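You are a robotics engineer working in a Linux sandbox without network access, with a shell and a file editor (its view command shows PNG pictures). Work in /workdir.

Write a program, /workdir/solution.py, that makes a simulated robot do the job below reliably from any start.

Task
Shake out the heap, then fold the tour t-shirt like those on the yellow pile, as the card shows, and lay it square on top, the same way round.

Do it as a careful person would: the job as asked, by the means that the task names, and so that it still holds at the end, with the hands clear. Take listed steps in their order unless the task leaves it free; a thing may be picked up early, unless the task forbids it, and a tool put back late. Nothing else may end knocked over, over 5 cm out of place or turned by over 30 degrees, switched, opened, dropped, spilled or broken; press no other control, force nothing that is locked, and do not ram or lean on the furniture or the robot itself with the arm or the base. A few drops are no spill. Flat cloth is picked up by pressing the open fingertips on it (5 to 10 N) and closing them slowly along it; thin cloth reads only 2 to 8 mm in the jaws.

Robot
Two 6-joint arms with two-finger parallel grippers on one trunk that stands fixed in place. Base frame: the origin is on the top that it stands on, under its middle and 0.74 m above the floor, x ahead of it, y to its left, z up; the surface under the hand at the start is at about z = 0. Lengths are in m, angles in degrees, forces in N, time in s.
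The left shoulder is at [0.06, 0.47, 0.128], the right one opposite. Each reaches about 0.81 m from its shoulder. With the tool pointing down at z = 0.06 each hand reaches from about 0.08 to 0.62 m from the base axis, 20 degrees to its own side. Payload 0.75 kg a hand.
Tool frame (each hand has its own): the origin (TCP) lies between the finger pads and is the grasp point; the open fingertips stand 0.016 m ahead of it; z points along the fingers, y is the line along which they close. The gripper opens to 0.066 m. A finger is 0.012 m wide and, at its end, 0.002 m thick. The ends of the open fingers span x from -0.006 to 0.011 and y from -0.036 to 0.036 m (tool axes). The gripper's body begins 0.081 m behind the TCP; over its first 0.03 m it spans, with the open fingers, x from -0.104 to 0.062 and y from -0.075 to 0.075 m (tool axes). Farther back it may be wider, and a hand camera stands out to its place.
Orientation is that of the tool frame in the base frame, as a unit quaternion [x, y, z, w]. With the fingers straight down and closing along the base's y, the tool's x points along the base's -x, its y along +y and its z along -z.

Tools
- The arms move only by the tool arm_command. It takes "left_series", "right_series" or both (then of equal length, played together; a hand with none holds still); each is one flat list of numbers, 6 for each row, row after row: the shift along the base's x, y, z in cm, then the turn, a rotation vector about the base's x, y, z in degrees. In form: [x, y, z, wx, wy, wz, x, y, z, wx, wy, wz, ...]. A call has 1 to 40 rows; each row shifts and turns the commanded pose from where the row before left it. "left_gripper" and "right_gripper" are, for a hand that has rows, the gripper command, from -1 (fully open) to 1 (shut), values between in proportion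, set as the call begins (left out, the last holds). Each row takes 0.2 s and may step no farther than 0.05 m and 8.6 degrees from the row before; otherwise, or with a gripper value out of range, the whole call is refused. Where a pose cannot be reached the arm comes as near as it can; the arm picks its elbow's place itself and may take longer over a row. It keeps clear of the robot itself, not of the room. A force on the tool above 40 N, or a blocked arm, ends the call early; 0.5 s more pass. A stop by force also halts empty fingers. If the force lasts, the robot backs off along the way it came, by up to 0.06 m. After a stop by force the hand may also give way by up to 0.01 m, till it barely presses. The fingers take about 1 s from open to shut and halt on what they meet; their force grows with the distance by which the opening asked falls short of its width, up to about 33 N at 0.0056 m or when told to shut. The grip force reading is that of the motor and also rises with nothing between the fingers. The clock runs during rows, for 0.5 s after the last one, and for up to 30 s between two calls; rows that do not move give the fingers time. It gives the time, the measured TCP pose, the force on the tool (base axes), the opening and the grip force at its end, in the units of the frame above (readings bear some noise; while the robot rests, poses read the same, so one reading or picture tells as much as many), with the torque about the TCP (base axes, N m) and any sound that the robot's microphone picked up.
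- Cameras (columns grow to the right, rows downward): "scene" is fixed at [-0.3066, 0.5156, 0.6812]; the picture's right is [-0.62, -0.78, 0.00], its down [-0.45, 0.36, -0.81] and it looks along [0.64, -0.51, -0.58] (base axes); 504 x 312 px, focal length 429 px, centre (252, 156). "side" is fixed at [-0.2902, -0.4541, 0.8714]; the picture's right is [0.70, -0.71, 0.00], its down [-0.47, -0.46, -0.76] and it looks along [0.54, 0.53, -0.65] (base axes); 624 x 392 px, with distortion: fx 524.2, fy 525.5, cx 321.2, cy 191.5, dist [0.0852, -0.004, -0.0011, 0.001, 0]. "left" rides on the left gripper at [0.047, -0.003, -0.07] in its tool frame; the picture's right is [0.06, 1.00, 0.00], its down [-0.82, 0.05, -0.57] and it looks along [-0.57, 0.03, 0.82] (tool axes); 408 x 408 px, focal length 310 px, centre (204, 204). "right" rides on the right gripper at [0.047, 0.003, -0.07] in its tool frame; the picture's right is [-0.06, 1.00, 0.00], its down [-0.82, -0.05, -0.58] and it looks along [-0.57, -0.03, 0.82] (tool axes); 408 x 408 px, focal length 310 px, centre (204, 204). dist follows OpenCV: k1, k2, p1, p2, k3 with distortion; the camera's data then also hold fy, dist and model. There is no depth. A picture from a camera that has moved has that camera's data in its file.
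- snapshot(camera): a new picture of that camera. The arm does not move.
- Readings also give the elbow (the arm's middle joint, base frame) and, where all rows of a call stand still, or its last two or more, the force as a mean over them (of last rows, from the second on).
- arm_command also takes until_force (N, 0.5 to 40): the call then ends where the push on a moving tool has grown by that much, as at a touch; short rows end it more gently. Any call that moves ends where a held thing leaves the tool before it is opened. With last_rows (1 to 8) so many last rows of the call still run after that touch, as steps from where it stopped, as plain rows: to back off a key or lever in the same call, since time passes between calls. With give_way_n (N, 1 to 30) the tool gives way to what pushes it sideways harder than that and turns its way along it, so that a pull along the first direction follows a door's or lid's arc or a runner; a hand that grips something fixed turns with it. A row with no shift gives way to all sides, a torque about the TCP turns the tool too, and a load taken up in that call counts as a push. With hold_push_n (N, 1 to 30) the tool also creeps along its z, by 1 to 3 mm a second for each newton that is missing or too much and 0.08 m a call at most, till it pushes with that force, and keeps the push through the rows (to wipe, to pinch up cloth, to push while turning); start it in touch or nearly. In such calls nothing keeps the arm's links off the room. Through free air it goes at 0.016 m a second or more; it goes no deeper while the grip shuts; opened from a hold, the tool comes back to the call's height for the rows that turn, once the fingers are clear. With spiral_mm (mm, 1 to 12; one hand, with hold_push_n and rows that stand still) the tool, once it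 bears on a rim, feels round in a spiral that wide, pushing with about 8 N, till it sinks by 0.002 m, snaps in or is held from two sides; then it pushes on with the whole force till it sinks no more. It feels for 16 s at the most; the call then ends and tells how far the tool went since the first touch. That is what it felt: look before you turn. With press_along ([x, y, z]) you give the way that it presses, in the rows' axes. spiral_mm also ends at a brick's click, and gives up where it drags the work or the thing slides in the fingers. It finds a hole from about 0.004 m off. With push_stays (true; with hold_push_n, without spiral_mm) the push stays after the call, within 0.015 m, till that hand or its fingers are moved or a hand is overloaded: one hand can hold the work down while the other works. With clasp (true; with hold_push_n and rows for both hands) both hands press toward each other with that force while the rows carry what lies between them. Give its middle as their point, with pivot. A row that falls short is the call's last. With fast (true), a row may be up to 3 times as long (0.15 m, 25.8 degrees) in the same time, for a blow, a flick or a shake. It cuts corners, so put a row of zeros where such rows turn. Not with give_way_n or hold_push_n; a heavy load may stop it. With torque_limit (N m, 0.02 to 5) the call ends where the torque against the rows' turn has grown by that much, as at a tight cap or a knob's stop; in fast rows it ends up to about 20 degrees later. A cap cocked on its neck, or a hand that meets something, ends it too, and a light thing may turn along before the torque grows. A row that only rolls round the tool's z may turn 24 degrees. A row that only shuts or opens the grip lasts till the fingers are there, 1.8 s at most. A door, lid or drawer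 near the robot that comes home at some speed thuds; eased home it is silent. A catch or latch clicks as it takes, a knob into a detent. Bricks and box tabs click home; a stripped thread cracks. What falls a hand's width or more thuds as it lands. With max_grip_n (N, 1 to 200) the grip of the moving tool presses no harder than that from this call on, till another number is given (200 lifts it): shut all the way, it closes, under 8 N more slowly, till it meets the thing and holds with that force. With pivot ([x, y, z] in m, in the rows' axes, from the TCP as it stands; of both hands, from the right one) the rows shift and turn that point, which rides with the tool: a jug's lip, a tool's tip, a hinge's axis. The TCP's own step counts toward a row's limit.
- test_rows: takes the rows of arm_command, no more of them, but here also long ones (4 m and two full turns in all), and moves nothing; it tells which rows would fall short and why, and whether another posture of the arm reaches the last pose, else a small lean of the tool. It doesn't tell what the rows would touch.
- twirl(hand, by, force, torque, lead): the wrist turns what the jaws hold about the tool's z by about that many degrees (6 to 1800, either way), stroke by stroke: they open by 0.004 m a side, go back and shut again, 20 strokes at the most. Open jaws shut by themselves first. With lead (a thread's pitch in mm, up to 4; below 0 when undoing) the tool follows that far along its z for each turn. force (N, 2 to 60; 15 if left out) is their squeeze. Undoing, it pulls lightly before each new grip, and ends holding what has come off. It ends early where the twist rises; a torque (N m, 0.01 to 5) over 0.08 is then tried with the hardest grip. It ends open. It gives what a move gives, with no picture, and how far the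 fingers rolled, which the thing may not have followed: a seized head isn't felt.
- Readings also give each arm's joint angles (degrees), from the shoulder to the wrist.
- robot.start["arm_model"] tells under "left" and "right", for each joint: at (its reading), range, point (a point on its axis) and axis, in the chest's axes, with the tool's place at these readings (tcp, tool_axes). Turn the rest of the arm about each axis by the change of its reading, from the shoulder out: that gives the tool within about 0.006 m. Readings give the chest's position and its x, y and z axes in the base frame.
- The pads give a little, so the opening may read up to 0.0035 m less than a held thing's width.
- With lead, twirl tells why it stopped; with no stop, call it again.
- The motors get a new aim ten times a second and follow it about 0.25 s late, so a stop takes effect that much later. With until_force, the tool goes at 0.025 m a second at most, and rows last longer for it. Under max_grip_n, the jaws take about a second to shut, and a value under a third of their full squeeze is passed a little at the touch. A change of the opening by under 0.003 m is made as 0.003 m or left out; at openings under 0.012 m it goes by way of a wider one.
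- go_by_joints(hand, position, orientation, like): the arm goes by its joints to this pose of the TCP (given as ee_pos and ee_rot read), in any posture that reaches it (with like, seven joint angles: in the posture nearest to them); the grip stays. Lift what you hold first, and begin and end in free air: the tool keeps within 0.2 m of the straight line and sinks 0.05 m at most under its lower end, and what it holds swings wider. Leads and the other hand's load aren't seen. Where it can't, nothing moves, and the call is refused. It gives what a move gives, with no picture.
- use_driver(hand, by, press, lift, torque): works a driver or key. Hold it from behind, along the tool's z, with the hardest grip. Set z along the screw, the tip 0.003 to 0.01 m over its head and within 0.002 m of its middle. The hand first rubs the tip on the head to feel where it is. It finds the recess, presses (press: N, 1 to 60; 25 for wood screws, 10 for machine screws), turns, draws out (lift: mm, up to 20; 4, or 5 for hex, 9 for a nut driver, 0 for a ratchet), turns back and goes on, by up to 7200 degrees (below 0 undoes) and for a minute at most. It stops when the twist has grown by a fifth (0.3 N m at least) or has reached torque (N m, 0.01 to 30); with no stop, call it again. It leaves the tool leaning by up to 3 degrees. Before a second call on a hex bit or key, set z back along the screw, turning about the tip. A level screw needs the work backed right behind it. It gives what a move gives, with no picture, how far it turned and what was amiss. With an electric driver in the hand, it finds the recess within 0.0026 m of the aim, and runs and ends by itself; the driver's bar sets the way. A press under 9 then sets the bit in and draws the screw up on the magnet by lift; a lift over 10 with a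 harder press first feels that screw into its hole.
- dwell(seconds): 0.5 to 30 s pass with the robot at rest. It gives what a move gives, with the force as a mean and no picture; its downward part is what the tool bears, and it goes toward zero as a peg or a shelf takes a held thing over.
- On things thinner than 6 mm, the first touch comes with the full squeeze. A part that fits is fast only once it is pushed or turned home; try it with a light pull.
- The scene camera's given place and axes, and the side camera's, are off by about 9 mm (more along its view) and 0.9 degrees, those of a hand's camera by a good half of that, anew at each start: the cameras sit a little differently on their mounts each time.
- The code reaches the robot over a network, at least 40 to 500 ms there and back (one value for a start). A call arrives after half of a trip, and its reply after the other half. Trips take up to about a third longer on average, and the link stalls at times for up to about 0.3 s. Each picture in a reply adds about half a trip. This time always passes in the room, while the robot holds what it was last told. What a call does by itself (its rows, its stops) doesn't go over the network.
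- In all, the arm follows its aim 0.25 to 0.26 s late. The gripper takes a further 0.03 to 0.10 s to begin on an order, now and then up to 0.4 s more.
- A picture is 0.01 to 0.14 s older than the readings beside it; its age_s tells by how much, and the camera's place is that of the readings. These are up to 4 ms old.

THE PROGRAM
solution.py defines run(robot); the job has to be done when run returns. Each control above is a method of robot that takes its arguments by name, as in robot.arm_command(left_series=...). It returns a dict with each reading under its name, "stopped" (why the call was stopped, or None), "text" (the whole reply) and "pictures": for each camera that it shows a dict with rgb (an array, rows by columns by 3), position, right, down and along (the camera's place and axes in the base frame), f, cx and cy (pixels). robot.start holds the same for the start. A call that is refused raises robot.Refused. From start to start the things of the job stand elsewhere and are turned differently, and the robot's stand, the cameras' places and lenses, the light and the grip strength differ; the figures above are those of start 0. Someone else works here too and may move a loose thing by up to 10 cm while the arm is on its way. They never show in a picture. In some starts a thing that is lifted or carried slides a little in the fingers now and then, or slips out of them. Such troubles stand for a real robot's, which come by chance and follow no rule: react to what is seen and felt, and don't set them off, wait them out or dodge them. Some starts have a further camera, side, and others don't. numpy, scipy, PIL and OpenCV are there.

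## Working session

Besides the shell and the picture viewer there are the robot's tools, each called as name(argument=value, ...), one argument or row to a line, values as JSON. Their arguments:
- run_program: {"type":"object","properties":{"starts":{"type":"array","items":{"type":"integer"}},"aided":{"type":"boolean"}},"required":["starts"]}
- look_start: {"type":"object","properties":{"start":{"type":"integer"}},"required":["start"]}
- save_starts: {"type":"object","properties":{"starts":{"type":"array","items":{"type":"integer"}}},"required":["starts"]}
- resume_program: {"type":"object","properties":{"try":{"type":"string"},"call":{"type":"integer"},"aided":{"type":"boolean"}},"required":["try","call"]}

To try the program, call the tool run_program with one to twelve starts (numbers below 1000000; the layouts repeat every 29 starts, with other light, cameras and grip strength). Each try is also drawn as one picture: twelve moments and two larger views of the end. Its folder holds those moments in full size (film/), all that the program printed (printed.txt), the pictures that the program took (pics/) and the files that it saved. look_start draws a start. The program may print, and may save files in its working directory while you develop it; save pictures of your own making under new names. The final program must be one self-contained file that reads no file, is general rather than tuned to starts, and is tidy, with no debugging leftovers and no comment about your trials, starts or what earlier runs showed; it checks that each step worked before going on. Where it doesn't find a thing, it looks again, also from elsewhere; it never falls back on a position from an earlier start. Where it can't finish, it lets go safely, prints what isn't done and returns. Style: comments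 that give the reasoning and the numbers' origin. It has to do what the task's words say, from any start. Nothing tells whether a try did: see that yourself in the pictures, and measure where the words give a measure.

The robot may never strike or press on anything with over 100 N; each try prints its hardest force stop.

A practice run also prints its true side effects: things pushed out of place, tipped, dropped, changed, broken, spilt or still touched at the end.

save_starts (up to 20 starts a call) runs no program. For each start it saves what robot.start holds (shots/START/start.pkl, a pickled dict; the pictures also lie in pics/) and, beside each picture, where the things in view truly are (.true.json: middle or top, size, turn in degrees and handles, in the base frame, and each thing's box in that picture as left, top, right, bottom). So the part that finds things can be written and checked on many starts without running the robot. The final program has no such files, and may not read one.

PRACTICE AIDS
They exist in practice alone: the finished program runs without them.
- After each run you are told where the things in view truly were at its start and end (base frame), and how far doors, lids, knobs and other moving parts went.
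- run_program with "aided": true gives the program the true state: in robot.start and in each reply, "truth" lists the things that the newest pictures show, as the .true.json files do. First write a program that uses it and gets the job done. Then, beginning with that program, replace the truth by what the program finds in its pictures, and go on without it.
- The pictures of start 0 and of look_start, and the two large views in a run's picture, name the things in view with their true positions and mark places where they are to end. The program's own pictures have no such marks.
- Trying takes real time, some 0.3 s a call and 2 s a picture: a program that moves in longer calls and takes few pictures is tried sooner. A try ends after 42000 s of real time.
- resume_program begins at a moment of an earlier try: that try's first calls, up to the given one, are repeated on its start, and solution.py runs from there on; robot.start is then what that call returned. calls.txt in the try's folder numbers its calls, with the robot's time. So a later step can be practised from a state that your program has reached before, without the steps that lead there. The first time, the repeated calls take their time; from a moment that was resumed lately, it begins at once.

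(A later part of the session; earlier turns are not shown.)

```bash
cd /workdir; cat src/30_arms.py src/60_hands.py
```

```text
# -------------------------------------------------------------------- room

class Room:
    """What the arms have to keep clear of: card, pile, table, the cameras' post and each other."""
    MARGIN, APART = 0.012, 0.02     # from things, and between the arms, of which both may stray
    # Balls (x, y, z, radius in tool axes) that fill the gripper's extents as described.
    GRIPPER = np.array([[0, -0.053, -0.098, 0.022], [0, 0.053, -0.098, 0.022], [0.037, 0, -0.1, 0.025],
                        [-0.078, 0, -0.103, 0.027], [-0.04, 0, -0.108, 0.03], [0, 0, -0.115, 0.037],
                        [0, 0, -0.16, 0.037], [0, -0.035, -0.045, 0.016], [0, 0.035, -0.045, 0.016]])
    # Radii below and above 8 cm; those of an arm's foot take in the margin that the robot keeps from it.
    POST, ARM_FOOT = (0.05, 0.025), (0.118, 0.092)
    # Small steps of a pose that count alike: leaning is preferred to leaving the place.
    STEPS = np.diag([0.0005, 0.0005, 0, 1, 1, 0])[[0, 1, 3, 4]]

    def __init__(self, solid=((9.0, 9.0, 0.0),)):
        self.solid = cKDTree(solid)

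    def balls(self, hand, pose):
        axes = axes_of(hand, pose)
        elbow, wrist = links(hand, joints(hand, pose[:3], axes))[:2]
        return (np.vstack([pose[:3] + self.GRIPPER[:, :3] @ axes.T, np.linspace(wrist, elbow, 10)]),
                np.r_[self.GRIPPER[:, 3], np.full(10, 0.035)])

    def gap(self, poses):
        """The least clearance of one or both arms; the fingertips themselves may touch."""
        balls = {h: self.balls(h, p) for h, p in poses.items()}
        gaps = []
        for hand, (points, radii) in balls.items():
            xy, z = points[:, :2], points[:, 2]
            post = length(xy) - np.where(z < 0.08, *self.POST)
            foot = np.where(z < 0.19, length(xy - SHOULDER[hand][:2]) - np.where(z < 0.08, *self.ARM_FOOT), 1)
            gaps.append((np.min([post, foot, z, self.solid.query(points)[0]], axis=0) - radii).min())
        return min(*gaps, self.between(*balls.values()))

    @staticmethod
    def between(first, second=None):
        return (length(first[0][:, None] - second[0]) - first[1][:, None] - second[1]).min() if second else np.inf

    def cleared(self, poses, movable):
        """The poses, with those of the movable hands leaned and shifted till they are in reach and clear."""
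        poses = {h: eased(h, p) if h in movable else p for h, p in poses.items()}
        for _ in range(12):
            gap = self.gap(poses)
            if gap > self.MARGIN - 0.002:
                break
            gains = np.array([[self.gap({**poses, h: eased(h, poses[h] + s)}) - gap for s in self.STEPS]
                              for h in movable])
            if not gains.any():
                break
            steps = gains * min((self.MARGIN - gap) / (gains**2).sum(), 8 / abs(gains).max())
            poses.update({h: eased(h, poses[h] + s @ self.STEPS) for h, s in zip(movable, steps)})
        return poses


# -------------------------------------------------------------------- arms

ROW = 0.2                           # seconds
PLAIN_ROW, FAST_ROW = (0.049, 8.4), (0.147, 25.0)     # a little under the limits of a row
BRISK, CALM, GENTLE = 0.45, 0.24, 0.12    # speeds in m/s


class Arms:
    """Both arms, with the poses that they were last sent to, all in true (calibrated) terms."""

    def __init__(self, robot):
        self.robot, self.reply = robot, robot.start
        self.calibration = Calibration(set(robot.start["pictures"]) | set(HANDS))
        self.room = Room()
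        self.opening = {h: robot.start[h + "_width"] for h in HANDS}
        self.aim, self.pose, self.adrift, self.stopped = {}, {}, set(), None
        self.take_readings(HANDS)

    def take_readings(self, hands):
        """After a stop the robot aims at where its hands are, and so must the next rows."""
        for hand in hands:
            self.aim[hand] = (np.array(self.reply[hand + "_ee_pos"], float),
                              Rotation.from_quat(self.reply[hand + "_ee_rot"]).as_matrix())
        self.update_poses()

    def update_poses(self):
        self.pose = {h: pose_of(h, *self.calibration.true_tool(h, *self.aim[h])) for h in HANDS}

    def width(self, hand):
        return self.reply[hand + "_width"]

    def sag(self, hand):
        """How far a hand hangs under its aim: up to 2.5 cm when its arm is stretched out."""
        return self.aim[hand][0][2] - self.reply[hand + "_ee_pos"][2]

    def holds(self, hand):
        """Empty shut jaws read 0, and cloth in them 2 mm or more."""
        return self.opening[hand] == 0 and self.width(hand) > 0.0007

    def move(self):
        return Move(self)

    def go(self, poses, openings=None):
        """Move through free air; after a stop, once more by a higher way."""
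        if self.move().to(poses).run(openings):
            self.move().by(UP * 0.1, poses).to(poses).run()

    def rows_for(self, paths, hands):
        """The aims that make the hands follow their paths, the rows between these, and whether they are fast."""
        aims = {h: [self.aim[h]] + [self.calibration.reading_for(h, p[:3], axes_of(h, p)) for p in paths[h][1:]]
                for h in hands}
        rows = np.array([[np.r_[b[0] - a[0], turn_vector(b[1] @ a[1].T)] for a, b in zip(aim, aim[1:])]
                         for aim in aims.values()])
        steps = np.stack([length(rows[..., :3]), length(rows[..., 3:])], axis=-1).max(axis=0)
        parts = np.maximum(np.ceil((steps / FAST_ROW).max(axis=1)), 1).astype(int)
        rows = np.repeat(rows / parts[:, None], parts, axis=1) * [100, 100, 100, 1, 1, 1]
        calls = [{h + "_series": r[first:first + 40].ravel().round(4).tolist() for h, r in zip(hands, rows)}
                 for first in range(0, rows.shape[1], 40)]
        return aims, calls, bool((steps > PLAIN_ROW).any())

    def in_reach(self, paths, hands):
        """Whether the robot itself finds that it can follow the paths."""
        return "fall short" not in self.robot.test_rows(**self.rows_for(paths, hands)[1][0])["text"]

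    def play(self, paths, openings):
        """Run one row for each pose of the paths; returns why the robot stopped, if it did."""
        hands = [h for h in HANDS if h in openings or np.ptp(paths[h], axis=0).any()] or HANDS
        aims, calls, fast = self.rows_for(paths, hands)
        options = {h + "_gripper": 1 - 2 * w / FULL_OPENING for h, w in openings.items()}
        if fast:
            options["fast"] = True
        for series in calls:
            self.reply = self.robot.arm_command(**series, **options)
            self.opening.update(openings)
            # A row that falls short ends the call for both hands, just as a stop does.
            self.stopped = self.reply["stopped"] or ("out of reach" in self.reply["text"] and "a hand fell short")
            if self.stopped:
                self.adrift.update(hands)
                self.take_readings(hands)
                return self.stopped
        for hand in hands:
            self.aim[hand], self.pose[hand] = aims[hand][-1], paths[hand][-1]
            if hand in self.adrift and self.pose[hand][2] > 0.1:
                self.anchor(hand)
        return None

    def anchor(self, hand):
        """A stop shifts all later rows by what the hand lagged; a move by joints sets the aim right again."""
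        pos, axes = self.aim[hand]
        try:
            self.reply = self.robot.go_by_joints(
                hand=hand, position=pos.tolist(), orientation=Rotation.from_matrix(axes).as_quat().tolist(),
                like=np.insert(joints(hand, pos, axes) * SENSE[hand], 2, 0).tolist())
            self.adrift.discard(hand)
        except self.robot.Refused:
            self.take_readings([hand])


class Move:
    """Legs of a movement of both hands, gathered so that they run without a halt between them."""

    def __init__(self, arms):
        self.arms = arms
        self.paths = {h: [arms.pose[h]] for h in HANDS}
        self.last = dict(arms.pose)

    def to(self, goals, speed=BRISK, rows=None):
        """A straight leg to a pose, or to a point with the fingers as they are, for each hand named."""
        room, named = self.arms.room, list(goals)
        self.last.update({h: np.r_[g, self.last[h][len(g):]] for h, g in goals.items()})
        first = {h: path[-1] for h, path in self.paths.items()}
        final = room.cleared({**first, **{h: self.last[h] for h in named}}, named)
        steps = {h: final[h] - first[h] for h in HANDS}
        if rows is None:
            rows = max(int(np.ceil(max(length(s[:3]) / (speed * ROW), length(s[3:]) / 21, 0.1)))
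                       for s in steps.values())
        for k in range(1, rows + 1):
            poses = room.cleared({h: first[h] + steps[h] * k / rows for h in HANDS}, named)
            for hand in HANDS:
                self.paths[hand].append(poses[hand])
        return self

    def straight(self, goals, rows):
        """A leg to poses that are known to be in reach and clear, which are kept to exactly."""
        for hand, path in self.paths.items():
            path += list(np.linspace(path[-1], goals.get(hand, path[-1]), rows + 1)[1:])
        self.last.update(goals)
        return self

    def by(self, shift, hands=HANDS, speed=BRISK, rows=None):
        return self.to({h: self.last[h][:3] + shift for h in hands}, speed, rows)

    def wait(self, seconds):
        for path in self.paths.values():
            path += [path[-1]] * round(seconds / ROW)
        return self

    def in_reach(self):
        return self.arms.in_reach(self.paths, HANDS)

    def run(self, openings=None):
        return self.arms.play(self.paths, openings or {})


def fingertips(axes, opening):
    """The corners of both fingers' ends, from the TCP."""
    return np.array([[x, y * opening / 2, TIP] for x in (-0.004, 0.008) for y in (-1, 1)]) @ axes.T


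def touching(hand, point, axes, opening):
    """The pose with the middle between the fingertips over a point and the lowest of them at its height."""
    tips = fingertips(axes, opening)
    return pose_of(hand, point - at(tips.mean(axis=0), tips[:, 2].min()), axes)


def raised(pose, height):
    return pose + [0, 0, height, 0, 0, 0]


def viewing(hand, point, target, roll):
    """The pose at point, near the roll given, that shows the target just clear of the fingertips."""
    offset, camera = MOUNT[hand]
    axes = axes_of(hand, place(point, roll=roll))
    for _ in range(3):
        sight = unit(target - point - axes @ offset)
        axes = turn(np.degrees(np.cross(axes @ camera @ unit((0, -0.2, 1)), sight))) @ axes
    pose = pose_of(hand, point, axes)
    pose[5] = roll
    return pose
# ---------------------------------------------------------------- pinching

PRESS = 0.003       # aiming this far under the table makes the soft joints press with 5 to 10 N
RELEASE = 0.03      # wider open, low fingers would drag the cloth apart
CORNER_GRIP, CORNER_OPENING = 0.024, 0.034
MOST_TILT = 13      # about the fingertips' line; more would carry the wrist out of reach
STAY = 1.0


class Spot:
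    """A pinch: one fingertip lands on the cloth at inner, the other one the opening farther outward.

    The closing line may be skewed from that heading by the angles given, at a cost. The outer
    fingertip comes down to the height, and the inner one stays higher by the cloth's thickness.
    """

    def __init__(self, inner, outward, opening, skews, height=0.0, thickness=0.0):
        self.inner, self.outward, self.opening = np.asarray(inner, float), outward, opening
        self.skews, self.height, self.thickness = skews, height, thickness
        self.unroll = 0.0      # by how much the wrist will have to roll back afterwards

    def middle(self, skew, opening):
        return self.inner + toward(self.outward + skew) * opening / 2

    def pose(self, hand, grasp, opening):
        """The pose in which the fingers, so far open, just touch; a grasp is a skew, a flip and a lean."""
        skew, flip, lean = grasp
        tilt = min(np.degrees(self.thickness / opening), MOST_TILT)
        upright = turn(at(toward(self.outward + skew + 90), 0) * tilt) @ rz(self.outward + skew + flip) @ DOWN
        return touching(hand, at(self.middle(skew, opening), self.height), turn(upright[:, 1] * lean) @ upright, opening)

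    def poses(self, hand, grasp):
        return [self.pose(hand, grasp, self.opening)]

    def closing(self, hand, grasp):
        """The steps from landing to holding, each a pose, an opening and a time."""
        # The fingers need 0.3 s to begin and shut at their full opening a second; meanwhile they sink on.
        return [(raised(self.pose(hand, grasp, self.opening), -PRESS - 0.0005), 0.0, 0.3 + self.opening / FULL_OPENING)]

    def cost(self, skew, lean, axes):
        return abs(skew) + lean**2 / 30

    def choices(self, room, hand):
        """The grasps that are in reach, each with its cost and its pose, best first.

        The fingertips' heights are set, so the tool is free to lean about its closing line only.
        """
        found = []
        for grasp in itertools.product(self.skews, (-90, 90), range(-42, 43, 6)):
            poses, (skew, _, lean) = self.poses(hand, grasp), grasp
            if all(abs(p[5]) < 166 and beyond(hand, p) == 0 and not cramped(hand, p)
                   and room.gap({hand: p}) > room.MARGIN for p in poses):
                later = abs(poses[0][5] + skew - self.unroll)
                winding = 0.05 * (abs(poses[0][5]) + later) + max(later - 160, 0)
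                found.append((self.cost(skew, lean, axes_of(hand, poses[0])) + winding, grasp, poses[0]))
        return sorted(found, key=lambda f: f[0])


class Step(Spot):
    """A pinch across the step from a thin layer up to a thick stack; each fingertip drags only what it bears on.

    The inner one pins the stack. To keep the outer one bearing, the jaws close by stages and tilt more at each.
    """

    def __init__(self, inner, outward, opening, slant):
        super().__init__(inner, outward, opening, range(-40, 41, 10), 0.001, 0.0065)
        self.slant = slant

    def middle(self, skew, opening):
        return super().middle(skew, STAY * opening + (1 - STAY) * self.opening)

    def cost(self, skew, lean, axes):
        """Skew and lean add up to the slant at which the fingers will stand on the hanging cloth."""
        slant = skew - np.degrees(np.arcsin(axes[:2, 2] @ toward(self.outward + 90)))
        return abs(slant - self.slant) + super().cost(skew, lean, axes) / 2

    def poses(self, hand, grasp):
        return [self.pose(hand, grasp, w) for w in np.linspace(self.opening, 0.008, 4)]

    def closing(self, hand, grasp):
        stages = zip(self.poses(hand, grasp), np.linspace(self.opening, 0.008, 4))
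        return [(raised(pose, -PRESS), w, ROW) if w > 0.01 else (raised(pose, -PRESS), 0.0, 3 * ROW)
                for pose, w in stages][1:]


def edge_spot(point, outward, grip, thickness, height=0.0):
    """A pinch across a straight edge, which lifts all its plies as a small flap and leaves no lasting crease.

    One fingertip lands by grip inside the edge, the other one clear of it.
    """
    return Spot(point - toward(outward) * grip, outward, min(grip + 0.01, FULL_OPENING), range(-50, 51, 10),
                height, thickness)


def corner_spot(tip, pointing, line=None):
    """A pinch across the edge at a corner; at best square to the line to the other hand, if that is given."""
    outward = pointing if line is None else pointing + wrap(2 * (line + 90 - pointing)) / 2
    skews = [s for s in range(-165, 166, 15) if abs(outward + s - pointing) <= 75]
    return Spot(tip - CORNER_GRIP * toward(pointing), outward, CORNER_OPENING, skews)


def bound_for(spots, ends):
    """Tell the spots of both hands where they will be carried to."""
    turned = wrap(heading(ends["left"] - ends["right"]) - heading(spots["left"].inner - spots["right"].inner))
    for hand, spot in spots.items():
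        spot.unroll = turned - bearing(hand, ends[hand]) + bearing(hand, spot.inner)
    return spots


def grasps_for(room, spots):
    """The grasps for one hand's spot or both hands' spots that keep the arms apart, best first."""
    options = [[(cost, h, grasp, room.balls(h, pose)) for cost, grasp, pose in s.choices(room, h)]
               for h, s in spots.items()]
    for choice in sorted(itertools.product(*options), key=lambda c: sum(option[0] for option in c)):
        if room.between(*(option[3] for option in choice)) > room.APART:
            yield {hand: grasp for _, hand, grasp, _ in choice}


def backward_lean(hand, point, way, most):
    """The lean that points the fingers as far back from a heading as the arm reaches; leaning across it helps."""
    local = rz(bearing(hand, point))[:2, :2]
    across = toward(way + 90) * np.sign(toward(way + 90) @ local[:, 0])
    leans = [side * across - back * toward(way) for back in range(most, -46, -5) for side in (0, 15, 30)]
    return next((lean for lean in leans if beyond(hand, place(point + TIP * UP, *(lean @ local)), 3) == 0), leans[-1])


class Hands:
    """Pinching cloth, carrying it and letting it go."""

    def __init__(self, arms):
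        self.arms = arms
        self.pinched, self.held = {}, {}      # the poses and the fingertips' places at the last pinch

    def landing(self, poses):
        """The move that presses the open fingertips down; a hand that has no part in it keeps out of the way."""
        def higher(height):
            return {h: raised(p, height) for h, p in poses.items()}

        move, above = self.arms.move(), higher(0.09)
        if len(poses) == 2 and length(poses["left"][:2] - poses["right"][:2]) < 0.27:
            # A rolling wrist trails the rest of its arm, so the hands finish rolling well apart.
            move.to({h: p + np.r_[0.05 * unit(p[:2] - above[OTHER[h]][:2]), 0.03, 0, 0, 0] for h, p in above.items()})
            move.wait(2 * ROW).to(above, rows=2)
        else:
            move.to({**{h: PARK[h] for h in HANDS if not self.arms.holds(h)}, **above})
        return move.straight(higher(0.012), 2).straight(higher(0.001 - PRESS), 1).wait(ROW)

    def plan(self, spots):
        """The best grasps that the robot can reach and the move to them, or None.

        Grasps of about the same cost are much alike, so after one that fails, ever more are skipped.
        """
        for rank, grasps in enumerate(itertools.islice(grasps_for(self.arms.room, spots), 101)):
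            if np.sqrt(rank) % 1 == 0:
                move = self.landing({h: s.poses(h, grasps[h])[0] for h, s in spots.items()})
                if move.in_reach():
                    return grasps, move
        return None

    def pinch(self, spots):
        arms, plan = self.arms, self.plan(spots)
        if plan is None:
            raise Trouble("the cloth is out of reach")
        grasps, move = plan
        if move.run({h: s.opening for h, s in spots.items()}):
            raise Missed("a hand met something on its way to the cloth")
        for step in zip(*(s.closing(h, grasps[h]) for h, s in spots.items())):
            poses, openings, seconds = zip(*step)
            arms.move().straight(dict(zip(spots, poses)), round(max(seconds) / ROW)).run(dict(zip(spots, openings)))
        self.pinched = dict(arms.pose)
        self.held = {h: (p[:3] + TIP * axes_of(h, p)[:, 2])[:2] for h, p in self.pinched.items()}
        if not all(map(arms.holds, spots)):
            raise Missed("a pinch came up empty")

    def check(self, *hands):
        if self.arms.stopped or not all(map(self.arms.holds, hands)):
            raise Trouble(self.arms.stopped or "the cloth has slipped out")

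    def skew(self, hand, line):
        """By how much the closing line at the pinch was off square to a heading."""
        return wrap(2 * (heading(axes_of(hand, self.pinched[hand])[:, 1]) - line - 90)) / 2

    def carrying(self, hand, xy, z, turned=0.0, lean=(0.0, 0.0)):
        """The pose with the fingertips at xy and z, turned by so much since the pinch.

        lean is the way in which the fingers point, seen from above, times their angle from upright.
        """
        first = self.pinched[hand]
        roll = np.clip(first[5] + bearing(hand, xy) - bearing(hand, first) - turned, -165, 165)
        pose = eased(hand, place(at(xy, z + TIP), *(lean @ rz(bearing(hand, xy))[:2, :2]), roll))
        pose[:3] += TIP * (-UP - axes_of(hand, pose)[:, 2])
        return pose

    def pair(self, centre, way, span, z, tilt=0.0, leans=(0.0, 0.0), squared=1.0, least_apart=0):
        """Poses for both hands, the left one lying toward way from the right one and higher by tilt.

        The share squared of the pinches' skew is rolled out, so that the jaws lie flat on hanging cloth.
        """
        room, line = self.arms.room, heading(self.held["left"] - self.held["right"])
        half = np.sqrt(span**2 - tilt**2) * toward(way) / 2
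        # The grippers are wider than a folded shirt, so close together they have to lean apart.
        for apart in range(least_apart, 40, 2):
            poses = {h: self.carrying(h, centre + k * half, z + k * tilt / 2, wrap(way - line) - squared * self.skew(h, line),
                                      lean - k * apart * toward(way))
                     for h, k, lean in zip(HANDS, (1, -1), np.broadcast_to(leans, (2, 2)))}
            if room.between(*(room.balls(h, p) for h, p in poses.items())) > room.APART:
                break
        return poses

    def put_down(self):
        """Lower what still hangs from the hands onto the middle of the table, and let it go."""
        arms = self.arms
        high = [h for h in HANDS if arms.holds(h) and arms.pose[h][2] > 0.15]
        if high:
            hand, roll = high[0], arms.pose[high[0]][5]
            self.let_go([OTHER[hand]])
            move = arms.move().to({OTHER[hand]: PARK[OTHER[hand]]}).by(UP * 0.1, [hand], CALM)
            move.to({hand: place((0.3, 0.08, 0.5), 30, 0, roll)}, CALM)
            move.to({hand: place((0.3, 0.14, 0.06), 30, 0, roll)}, CALM).run()
        self.let_go()

    def let_go(self, hands=HANDS, sweep=None):
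        """Open a little and draw the fingers back off the cloth; a sweep before that unrolls the flap they held."""
        arms = self.arms
        low = [h for h in hands if arms.pose[h][2] < 0.14 or arms.opening[h] == 0]
        if low:
            move = arms.move().wait(ROW)
            if sweep is not None:
                move.wait(ROW).by(sweep, low, rows=2)
            move.to({h: move.last[h][:3] - 0.05 * axes_of(h, arms.pose[h])[:, 2] for h in low}, rows=2)
            move.by(UP * 0.07, low, rows=1).run({h: max(arms.opening[h], RELEASE) for h in low})
```

```bash
cd /workdir; cat src/70_job.py src/72_spread.py
```

```text
# --------------------------------------------------------------------- job

# Poses from which the two hand cameras together see all of the table between pile, card and edge.
LOOK = {"left": place((0.37, 0.31, 0.49), 38, -9, -162), "right": place((0.18, -0.04, 0.48), 48, 24, 148)}
LEFT_LOOK = place((0.22, 0.26, 0.55), 46, -18, -153)      # the most that the left one sees alone
PARK = {"left": place((0.35, 0.42, 0.3), roll=-90), "right": place((0.28, -0.33, 0.3), roll=90)}
# Views of the table with much lean and roll between them, which the calibration needs.
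SURVEY = {"left": [place((0.3, 0.3, 0.25), -20), place((0.33, 0.1, 0.22), -10), place((0.33, 0.1, 0.22), roll=-80),
                   place((0.2, 0.2, 0.42), 30, 0, -165), place((0.45, 0.44, 0.42), 35, 0, -165), LOOK["left"]],
          "right": [place((0.3, -0.35, 0.25), -20), place((0.3, -0.2, 0.22), -10), place((0.3, -0.2, 0.22), roll=80),
                    place((0.33, -0.17, 0.42), 30, 0, 165), place((0.1, -0.22, 0.42), 30, 0, 165), LOOK["right"]]}
MOST_SECONDS = 900      # three times as long as the job takes


class Job:
    """The robot's arms, eyes and hands, and what they have found on the table."""

    def __init__(self, robot):
        self.arms = Arms(robot)
        self.eyes, self.hands = Eyes(self.arms), Hands(self.arms)
        self.table = None
        self.undone = "the shirt is neither spread, folded nor on the pile"
        self.last_look = None, []       # the arms' reply at the last look, and its pictures

    def check_time(self):
        if self.arms.reply["time_s"] > MOST_SECONDS:
            raise TimeoutError("the time that was set for the job is up")

    def tour(self):
        """Pictures of the whole table by the hand cameras."""
        pictures = []
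        for poses in zip(*SURVEY.values()):
            self.arms.go(dict(zip(HANDS, poses)), {h: FULL_OPENING for h in HANDS})
            pictures += self.eyes.snap(*HANDS)
        return pictures

    def survey(self):
        """Calibrate, and find the pile, the card and the free table."""
        pictures, fixed = self.tour(), self.eyes.snap(*self.eyes.fixed)
        calibration = Calibration(self.arms.calibration.errors)
        matches, miss = calibration.fit([calibration.correct(p) for p in pictures + fixed])
        if matches < 200 or miss > CELL:
            raise Trouble("the cameras do not agree on the table")
        self.arms.calibration = calibration
        self.arms.update_poses()
        self.eyes.learn_wood(pictures + fixed)
        top = self.eyes.top(pictures)
        # The pile covers more of the table than the heap does, and shows its print.
        places = [GRID[mask].mean(axis=0) for mask in patches(top.yellow) if area(mask) > 0.015]
        self.table = Table(self.find_pile(places), top)
        self.arms.room = self.table.room

    def find_pile(self, places):
        """Look at each place from two sides, and from two more if need be."""
        for xy in places:
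            pictures = []
            for picture in self.views_of(xy):
                pictures.append(picture)
                try:
                    pile = Pile(self.eyes, pictures)
                except Trouble:
                    continue
                if 0.8 * SHIRT_LENGTH < 2 * pile.length < 1.2 * SHIRT_LENGTH:
                    return pile
        raise Trouble("the pile is not found")

    def check_pile(self):
        """Whether the pile's own print shows; if that has moved, the pile is measured again."""
        old = self.table.pile
        pictures, label = self.print_near(old.lie.origin)
        if label is None or abs(label[2] - old.height) > 0.008:
            return False
        if length(label - old.label) > 0.01:
            pile = Pile(self.eyes, pictures)
            # Where the shirt touches the pile they look like one, and only the print's shift is known.
            if max(abs(pile.width - old.width), abs(pile.length - old.length)) > 0.01:
                pile.width, pile.length = old.width, old.length
                pile.lie = Lie(old.lie.origin + (label - old.label)[:2], old.lie.way)
            self.table = Table(pile, self.table.top)
            self.arms.room = self.table.room
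        return True

    def print_near(self, xy):
        """Pictures of a place, and the middle of the print that they show there, or None."""
        pictures = []
        for picture in self.views_of(xy):
            pictures.append(picture)
            label = Pile.find_label(self.eyes, pictures)
            if label is not None:
                break
        return pictures, label

    def beside_pile(self, pictures, z=0.003):
        """The largest piece of cloth that the pictures show beside the pile, or None; a scrap does not count."""
        top = self.eyes.top(pictures, z)
        found = patches(top.yellow & ~self.table.pile.mask(0.015))
        return Patch(found[0], top) if found and area(found[0]) > 0.002 else None

    def shirt_in(self, pictures, z=0.003):
        patch = self.beside_pile(pictures, z)
        if patch is None:
            raise Trouble("the shirt is not in sight")
        return patch

    def overview(self):
        """Let go and take pictures from above, unless nothing has moved since the last ones."""
        if self.last_look[0] is not self.arms.reply:
            self.hands.let_go()
            self.arms.go(LOOK, {h: FULL_OPENING for h in HANDS})
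            self.last_look = self.arms.reply, self.eyes.snap(*HANDS)
        return self.last_look[1]

    def look(self, z=0.003):
        """The shirt, whose edges lie at about the height z, as seen from above or else from all round."""
        return self.beside_pile(self.overview(), z) or self.shirt_in(self.tour(), z)

    def look_past_right_hand(self):
        """Let go with the left hand only, and look at the shirt with its camera."""
        self.hands.let_go(["left"])
        self.arms.go({"left": LEFT_LOOK}, {"left": FULL_OPENING})
        return self.shirt_in(self.eyes.snap("left", *self.eyes.fixed))

    def views_of(self, xy):
        """Pictures of a place on the pile by the right hand's camera, from one side after the other."""
        self.hands.let_go()
        for shift in ((0.08, 0.02), (-0.06, 0.0), (0.02, 0.08), (0.06, -0.06)):
            pose = viewing("right", at(xy + shift, 0.38), at(xy, 0.04), 160)
            self.arms.go({"left": PARK["left"], "right": pose}, {"right": FULL_OPENING})
            yield self.eyes.snap("right")[0]
# --------------------------------------------------------------- spreading

# Of each side of the shirt, the right hand takes the hem corner and the left hand the sleeve tip.
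CORNER = {"right": HEM, "left": SLEEVE}
OUTWARD = {"right": toward(-45), "left": toward(13)}
# Laying down by two hands, row by row: the share of the way that is made, and the height as a share
# of the hanging length. The hands come straight down till the cloth's lower end lies on the table,
# and then go forward about as fast as they sink, so that it is neither dragged nor piled up.
LAYING = np.array([[0, 1.16], [0, 1.065], [0, 0.97], [0, 0.87], [0, 0.775], [0.083, 0.715], [0.167, 0.655],
                   [0.25, 0.59], [0.333, 0.53], [0.417, 0.47], [0.5, 0.41], [0.583, 0.355], [0.667, 0.305],
                   [0.75, 0.25], [0.833, 0.195], [0.917, 0.145], [1, 0.09], [1, 0.025]])
DIAGONAL = length(SLEEVE + HEM * (1, -1))       # from a sleeve's tip to the opposite hem corner: no line is longer
WHOLE_TRAIL = DIAGONAL - 2 * CORNER_GRIP - 0.036      # hems and cuffs curl, which takes some 3 cm off
CUFF = length(SLEEVE - (0.218, 0.272))
SIDE_TILT = 0.07
TRAIL_VIEW = viewing("right", np.array([0.32, -0.14, 0.28]), np.array([0.33, 0.03, 0]), -35)


def open_share(patch):
    return area(patch.mask) / cv2.contourArea(SHIRT.corners.astype(np.float32))


def cuff_step(patch, frame):
    """The steepest step in how far cloth reaches back from the hands' line, positive if it falls off to the right."""
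    u, v = frame.local(patch.points).T
    reach = np.array([np.max(-u[abs(v - s) < 0.004], initial=0) for s in np.arange(-0.23, 0.201, 0.005)])
    # Steps are taken over 5 cm. The free sleeve lies 0.25 to 0.33 m back; steps nearer to the hands are pleats.
    steps = (reach[10:] - reach[:-10]) * (np.maximum(reach[10:], reach[:-10]) > 0.21)
    return steps[abs(steps).argmax()]


class Spread:
    """What is seen of the shirt: how its flat part lies, and how well its corners show."""

    def __init__(self, patch, guess=None):
        self.patch = patch
        self.lie = SHIRT.refined(guess, patch) if guess else SHIRT.fitted(patch, range(0, 360, 4))
        self.misses = SHIRT.misses(self.lie, patch)[0]
        self.matched = SHIRT.matched(self.lie, patch)
        # Doubled along any one line, the shirt still covers more than half of its area.
        self.recognised = open_share(patch) > 0.52
        inked = ~patch.top.yellow & patch.mask & (length(GRID - self.lie.place(PRINT)) < 0.07)
        self.face_up = area(inked) > 0.002      # the disc covers 0.005 square metres
        self.due = {(h, side): self.lie.place(CORNER[h] * (side, 1)) for h in HANDS for side in (1, -1)}
        self.tips, self.showing = {}, {}
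        for (hand, side), due in self.due.items():
            # A corner shows from 0 to 1, by how near its place and how square the tip is that stands for it.
            tip = patch.tip_toward(self.lie.axes @ (OUTWARD[hand] * (side, 1)), due, 0.09)
            self.tips[hand, side] = due if tip is None else tip
            self.showing[hand, side] = 0 if tip is None else np.exp(-(length(tip - due) / 0.06)**2) * patch.squareness(tip)

    def worth(self, side):
        """How well a side shows; a hem corner that is not the true one does more harm than such a sleeve tip."""
        return self.showing["right", side] * np.sqrt(self.showing["left", side])

    def miss_near(self, uv, within):
        """How far the cloth's edge is from the pattern's, on average round a place of the pattern."""
        return self.misses[length(SHIRT.points - uv) < within].mean()

    def roughness(self):
        """The worst fault, in units of what folding still smooths out: a pleat, a tucked collar or hem, a slack corner."""
        # Its blurred rim makes a quite flat shirt look 4 % larger than the pattern.
        return max((1.04 - open_share(self.patch)) / 0.065,
                   self.miss_near((0, SHIRT_LENGTH), 0.13) / 0.013, self.miss_near((0, 0), 0.1) / 0.008,
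                   *(length(self.tips[key] - due) / 0.032 if self.showing[key] else np.inf for key, due in self.due.items()))

    def spot(self, hand, side, line=None):
        tip = self.tips[hand, side]
        return corner_spot(tip, self.patch.outward_at(tip), line)


class Spreader:
    """Gets the shirt from a heap to lying flat and face down.

    Whatever a hanging cloth is held by, a corner hangs lowest. So one hand finds the ends of a
    diagonal; laid down by these the shirt shows a whole side, and laid down by that it is flat.
    """

    def __init__(self, job):
        self.job, self.arms, self.hands = job, job.arms, job.hands
        self.laid = []      # where the hands were when they last laid the shirt down
        self.lays = 0           # by a side, since the shirt last hung from one hand
        self.before = []        # its roughness before each of those by the side that is held now
        self.misses = 0         # pinches that missed in a row

    def free_x(self, y, gap):
        """How far ahead a thing may be at y if it is to keep this gap from the card."""
        xs = np.arange(0.36, 0.62, 0.005)
        blocked = sample(self.job.table.space, np.c_[xs, np.full(len(xs), y)]) < 0
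        return (xs[blocked.argmax()] if blocked.any() else xs[-1]) - gap

    def trail(self, hanging):
        """Hang the shirt from the left hand, shake it and lay it toward +y; returns a spot at its loose end."""
        first = np.array([min(0.33, self.free_x(0, 0.16)), -0.05])
        way = np.array([0.03, hanging + 0.06])      # longer than the cloth, which draws it straight
        roll = np.clip(self.arms.pose["left"][5], -120, 0)
        move = self.arms.move().by(UP * 0.07, ["left"], CALM)
        move.to({"left": place(at(first, 0.605), 40, 0, roll), "right": PARK["right"]})
        for _ in range(2):
            move.by(-UP * 0.13, ["left"], rows=1).by(UP * 0.13, ["left"], rows=1)
        move.wait(2 * ROW).to({"left": place(at(first + 0.08 * way, hanging - 0.03), 30, 0, roll)})
        move.to({"left": place(at(first + 0.5 * way, hanging / 2), 0, 0, roll)})
        move.to({"left": at(first + 0.87 * way, 0.07), "right": TRAIL_VIEW})
        move.to({"left": at(first + way, 0.035)}, CALM).run()
        self.hands.check("left")
        self.laid = [self.arms.pose["left"][:2]]
        cloth = self.job.shirt_in(self.job.eyes.snap("right"))
        tip = cloth.farthest_from(self.laid[0])
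        return corner_spot(tip, cloth.outward_at(tip))

    def took(self, spots):
        """Pinch the spots if they are in reach."""
        if self.hands.plan(spots) is None:
            return False
        self.hands.pinch(spots)
        return True

    def shake_out(self, height):
        """Take the heap in the middle with wide open fingers; held there, it hangs some 0.4 m long."""
        heap = self.job.look()
        depth = distance_to(~heap.mask)[heap.mask]
        inner = heap.points[depth > depth.max() / 2]
        for xy in inner[np.argsort(length(inner - heap.centre))][::100]:
            if self.took({"left": Spot(xy - (FULL_OPENING / 2, 0), 0, FULL_OPENING, range(-30, 31, 15), height)}):
                return self.trail(0.42)
        raise Trouble("the heap is out of reach")

    def take_back(self):
        """Lift a badly laid shirt off the pile by the part that lies nearest to the left arm."""
        pile = self.job.table.pile
        spots = [Spot(pile.lie.place((u, v)), pile.lie.way, 0.05, range(-90, 91, 15), pile.height + PRESS)
                 for u in (-0.05, 0, 0.05) for v in (0.04, 0, -0.04)]
        self.hands.let_go()
        for spot in sorted(spots, key=lambda s: length(s.inner - SHOULDER["left"][:2])):
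            if self.took({"left": spot}):
                self.arms.move().by(UP * 0.35, ["left"], CALM).run()
                return self.trail(0.45)
        raise Trouble("the shirt on the pile is out of reach")

    def stretch(self, spot, least=WHOLE_TRAIL):
        """Go from one lowest corner to the next till the trail is a diagonal, and lay the shirt down by its ends."""
        self.job.check_time()
        self.lays, self.before = 0, []
        for tries_left in (2, 1, 0):
            self.hands.let_go()
            self.hands.pinch({"left": spot})
            spot = self.trail(DIAGONAL - CORNER_GRIP)
            if (length(spot.inner - self.laid[0]) > least or not tries_left) and self.took({"right": spot}):
                self.lay_by_ends()
                return self.go_on_from_ends()
            least = WHOLE_TRAIL

    def stretch_from_sleeve(self, spot):
        """From a sleeve the opposite hem corner hangs lowest, even if the sleeve's tip is folded in."""
        self.stretch(spot, WHOLE_TRAIL - 0.035)

    def hang(self, span, depth, squared):
        """Hang the shirt, depth long, from both hands and shake it."""
        hands = self.hands
        high, line = np.array([0.32, 0.11 if squared else 0.15]), hands.held["left"] - hands.held["right"]
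        move = self.arms.move().by(UP * 0.07, speed=CALM)
        move.to(hands.pair((high + hands.held["right"] + line / 2) / 2, 88 + wrap(heading(line) - 88) / 3,
                           min(span, length(line)), 0.6 * depth, squared=squared))
        move.to(hands.pair(high, 88, span, 1.14 * depth, squared=squared))
        for _ in range(2):
            move.by(-UP * 0.1, rows=1).by(UP * 0.1, rows=1)
        move.wait(3 * ROW).run()
        hands.check(*HANDS)

    def lay(self, span, depth, first, last, squared):
        """Lay the hanging shirt down; first and last are the middle between the hands and their line's heading."""
        move = self.arms.move()
        for k, (made, height) in enumerate(LAYING):
            turned = min(made * (2.5 - 1.5 * made), 1)      # the line is straight before much cloth is down
            x, y, way = np.add(first, np.subtract(last, first) * (made, made, turned))
            # A sleeve sticks out farther than a hem corner, so the left hand is the higher one.
            tilt = SIDE_TILT * min(height, 1) * squared
            move.to(self.hands.pair(np.array([x, y]), way, span, height * depth + (0.07 - SIDE_TILT) * min(height, 1) * squared / 2, tilt, squared=squared),
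                    rows=1 if k else 5)
        move.run()
        self.hands.check(*HANDS)
        self.laid = [self.arms.pose[h][:2] for h in HANDS]

    def lay_by_ends(self):
        """Lay the shirt down toward the card by the ends of a diagonal."""
        held = self.hands.held
        span = min(length(held["left"] - held["right"]) + 0.015, DIAGONAL - 2 * CORNER_GRIP)
        last = np.array([min(0.42, self.free_x(-0.05, 0.085)), -0.05]) + span / 2 * toward(82)
        self.hang(span, 0.33, 0)
        self.lay(span, 0.33, (0.16, 0.14, 78), (*last, 82), 0)

    def go_on_from_ends(self):
        """Laid down by a diagonal, the shirt shows its free sleeve, whose cuff faces the hem corner that is held."""
        patch, (left, right) = self.job.look_past_right_hand(), self.laid
        frame = Lie((left + right) / 2, heading(left - right))
        step = cuff_step(patch, frame)

        def farthest_back(slant, line=None):
            tip = patch.tip_toward(frame.axes @ toward(180 + slant))
            return corner_spot(tip, patch.outward_at(tip), line)

        if step > 0.85 * CUFF:
            # The right hand has the hem corner and keeps it; with the free sleeve, that makes a side.
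            spots = {"left": farthest_back(22, heading(farthest_back(22).inner - right)), "right": Spot(right, 0, 0, [])}
            if self.took({"left": bound_for(spots, self.side_ends())["left"]}):
                self.lay_by_side()
        elif step < -0.65 * CUFF:
            # The ends are the wrong way round for that.
            self.stretch_from_sleeve(farthest_back(-40))
        else:
            self.stretch(farthest_back(0))

    def side_ends(self):
        """Where the fingertips are when the shirt has been laid out by its far side."""
        return {h: self.job.table.layout.place(CORNER[h] - CORNER_GRIP * OUTWARD[h]) for h in HANDS}

    def side_spots(self, seen, side):
        line = heading(seen.tips["left", side] - seen.tips["right", side])
        return bound_for({h: seen.spot(h, side, line) for h in HANDS}, self.side_ends())

    def lay_by_side(self):
        """Lay the shirt out by a side, drawing up to 2 cm of slack out of it."""
        ends, held = self.side_ends(), self.hands.held
        line, depth = ends["left"] - ends["right"], SLEEVE[0] + HEM[0]
        span = min(length(held["left"] - held["right"]) + 0.02, length(line) + 0.006)
        self.hang(span, depth, 1)
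        self.lay(span, depth, (0.04, 0.12, 104), (*(ends["right"] + line / 2), heading(line)), 1)
        self.hands.let_go(sweep=at(0.03 * toward(-15), 0))

    def by_a_side(self, seen):
        """The side that is held ends as side 1, so the shirt turns over when it is held by side -1."""
        # That is wanted when the print is up. It also helps when two lays have gained
        # little, since a pleat at a corner is taken up again with each pinch of that corner.
        rough = min(seen.roughness(), 3)
        stuck = len(self.before) > 1 and rough > 0.8 * self.before[-2]
        wanted = -1 if seen.face_up or stuck else 1
        for side in sorted((1, -1), key=lambda s: -seen.worth(s) * ((3 if stuck else 1.7) if s == wanted else 1)):
            if self.lays < 8 and seen.worth(side) > 0.3 and self.took(self.side_spots(seen, side)):
                self.lays, self.before = self.lays + 1, self.before + [rough] if side == 1 else []
                self.lay_by_side()
                return True
        return False

    def by_a_sleeve(self, seen):
        for side in sorted((1, -1), key=lambda s: -seen.showing["left", s]):
            spot = seen.spot("left", side)
            if seen.showing["left", side] > 0.4 and self.hands.plan({"left": spot}):
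                self.stretch_from_sleeve(spot)
                return True
        return False

    def by_a_tip(self, patch):
        """What lies farthest from where the shirt was last held is a corner."""
        held = np.linspace(self.laid[0], self.laid[-1], 20)
        for tip in patch.edge[np.argsort(-cKDTree(held).query(patch.edge)[0])][:200:20]:
            spot = corner_spot(tip, patch.outward_at(tip))
            if self.hands.plan({"left": spot}):
                self.stretch(spot)
                return True
        return False

    def ready(self, seen):
        """Whether the shirt lies flat and face down where it can be folded; each further lay lowers the demand a little."""
        return (seen.roughness() < np.clip(0.84 + 0.08 * self.lays, 1, 1.3) and not seen.face_up
                and abs(wrap(seen.lie.way - self.job.table.layout.way)) < 15)

    def step(self, seen):
        """One step toward flat, by the shortest way that what is seen allows and that has not just failed."""
        if seen.recognised and self.misses < 2 and (self.by_a_side(seen) or self.by_a_sleeve(seen)):
            return
        if not (self.laid and self.misses == 0 and self.by_a_tip(seen.patch)):
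            # The heap is some 7 cm high and covers a sixth of the shirt's area; each pinch that misses goes deeper.
            heights = (0.05, 0.03, 0.012) if open_share(seen.patch) < 0.21 else (0.012, 0.004, 0.0)
            self.stretch(retried(self.shake_out, heights))

    def spread(self):
        """Go on till the shirt has been laid down ready for folding; returns how it lies."""
        while True:
            seen = Spread(self.job.look())
            if self.laid and self.ready(seen):
                self.laid, self.lays, self.before = [], 0, []
                return seen.lie
            self.job.check_time()
            try:
                self.step(seen)
                self.misses = 0
            except Missed:
                self.misses += 1
```

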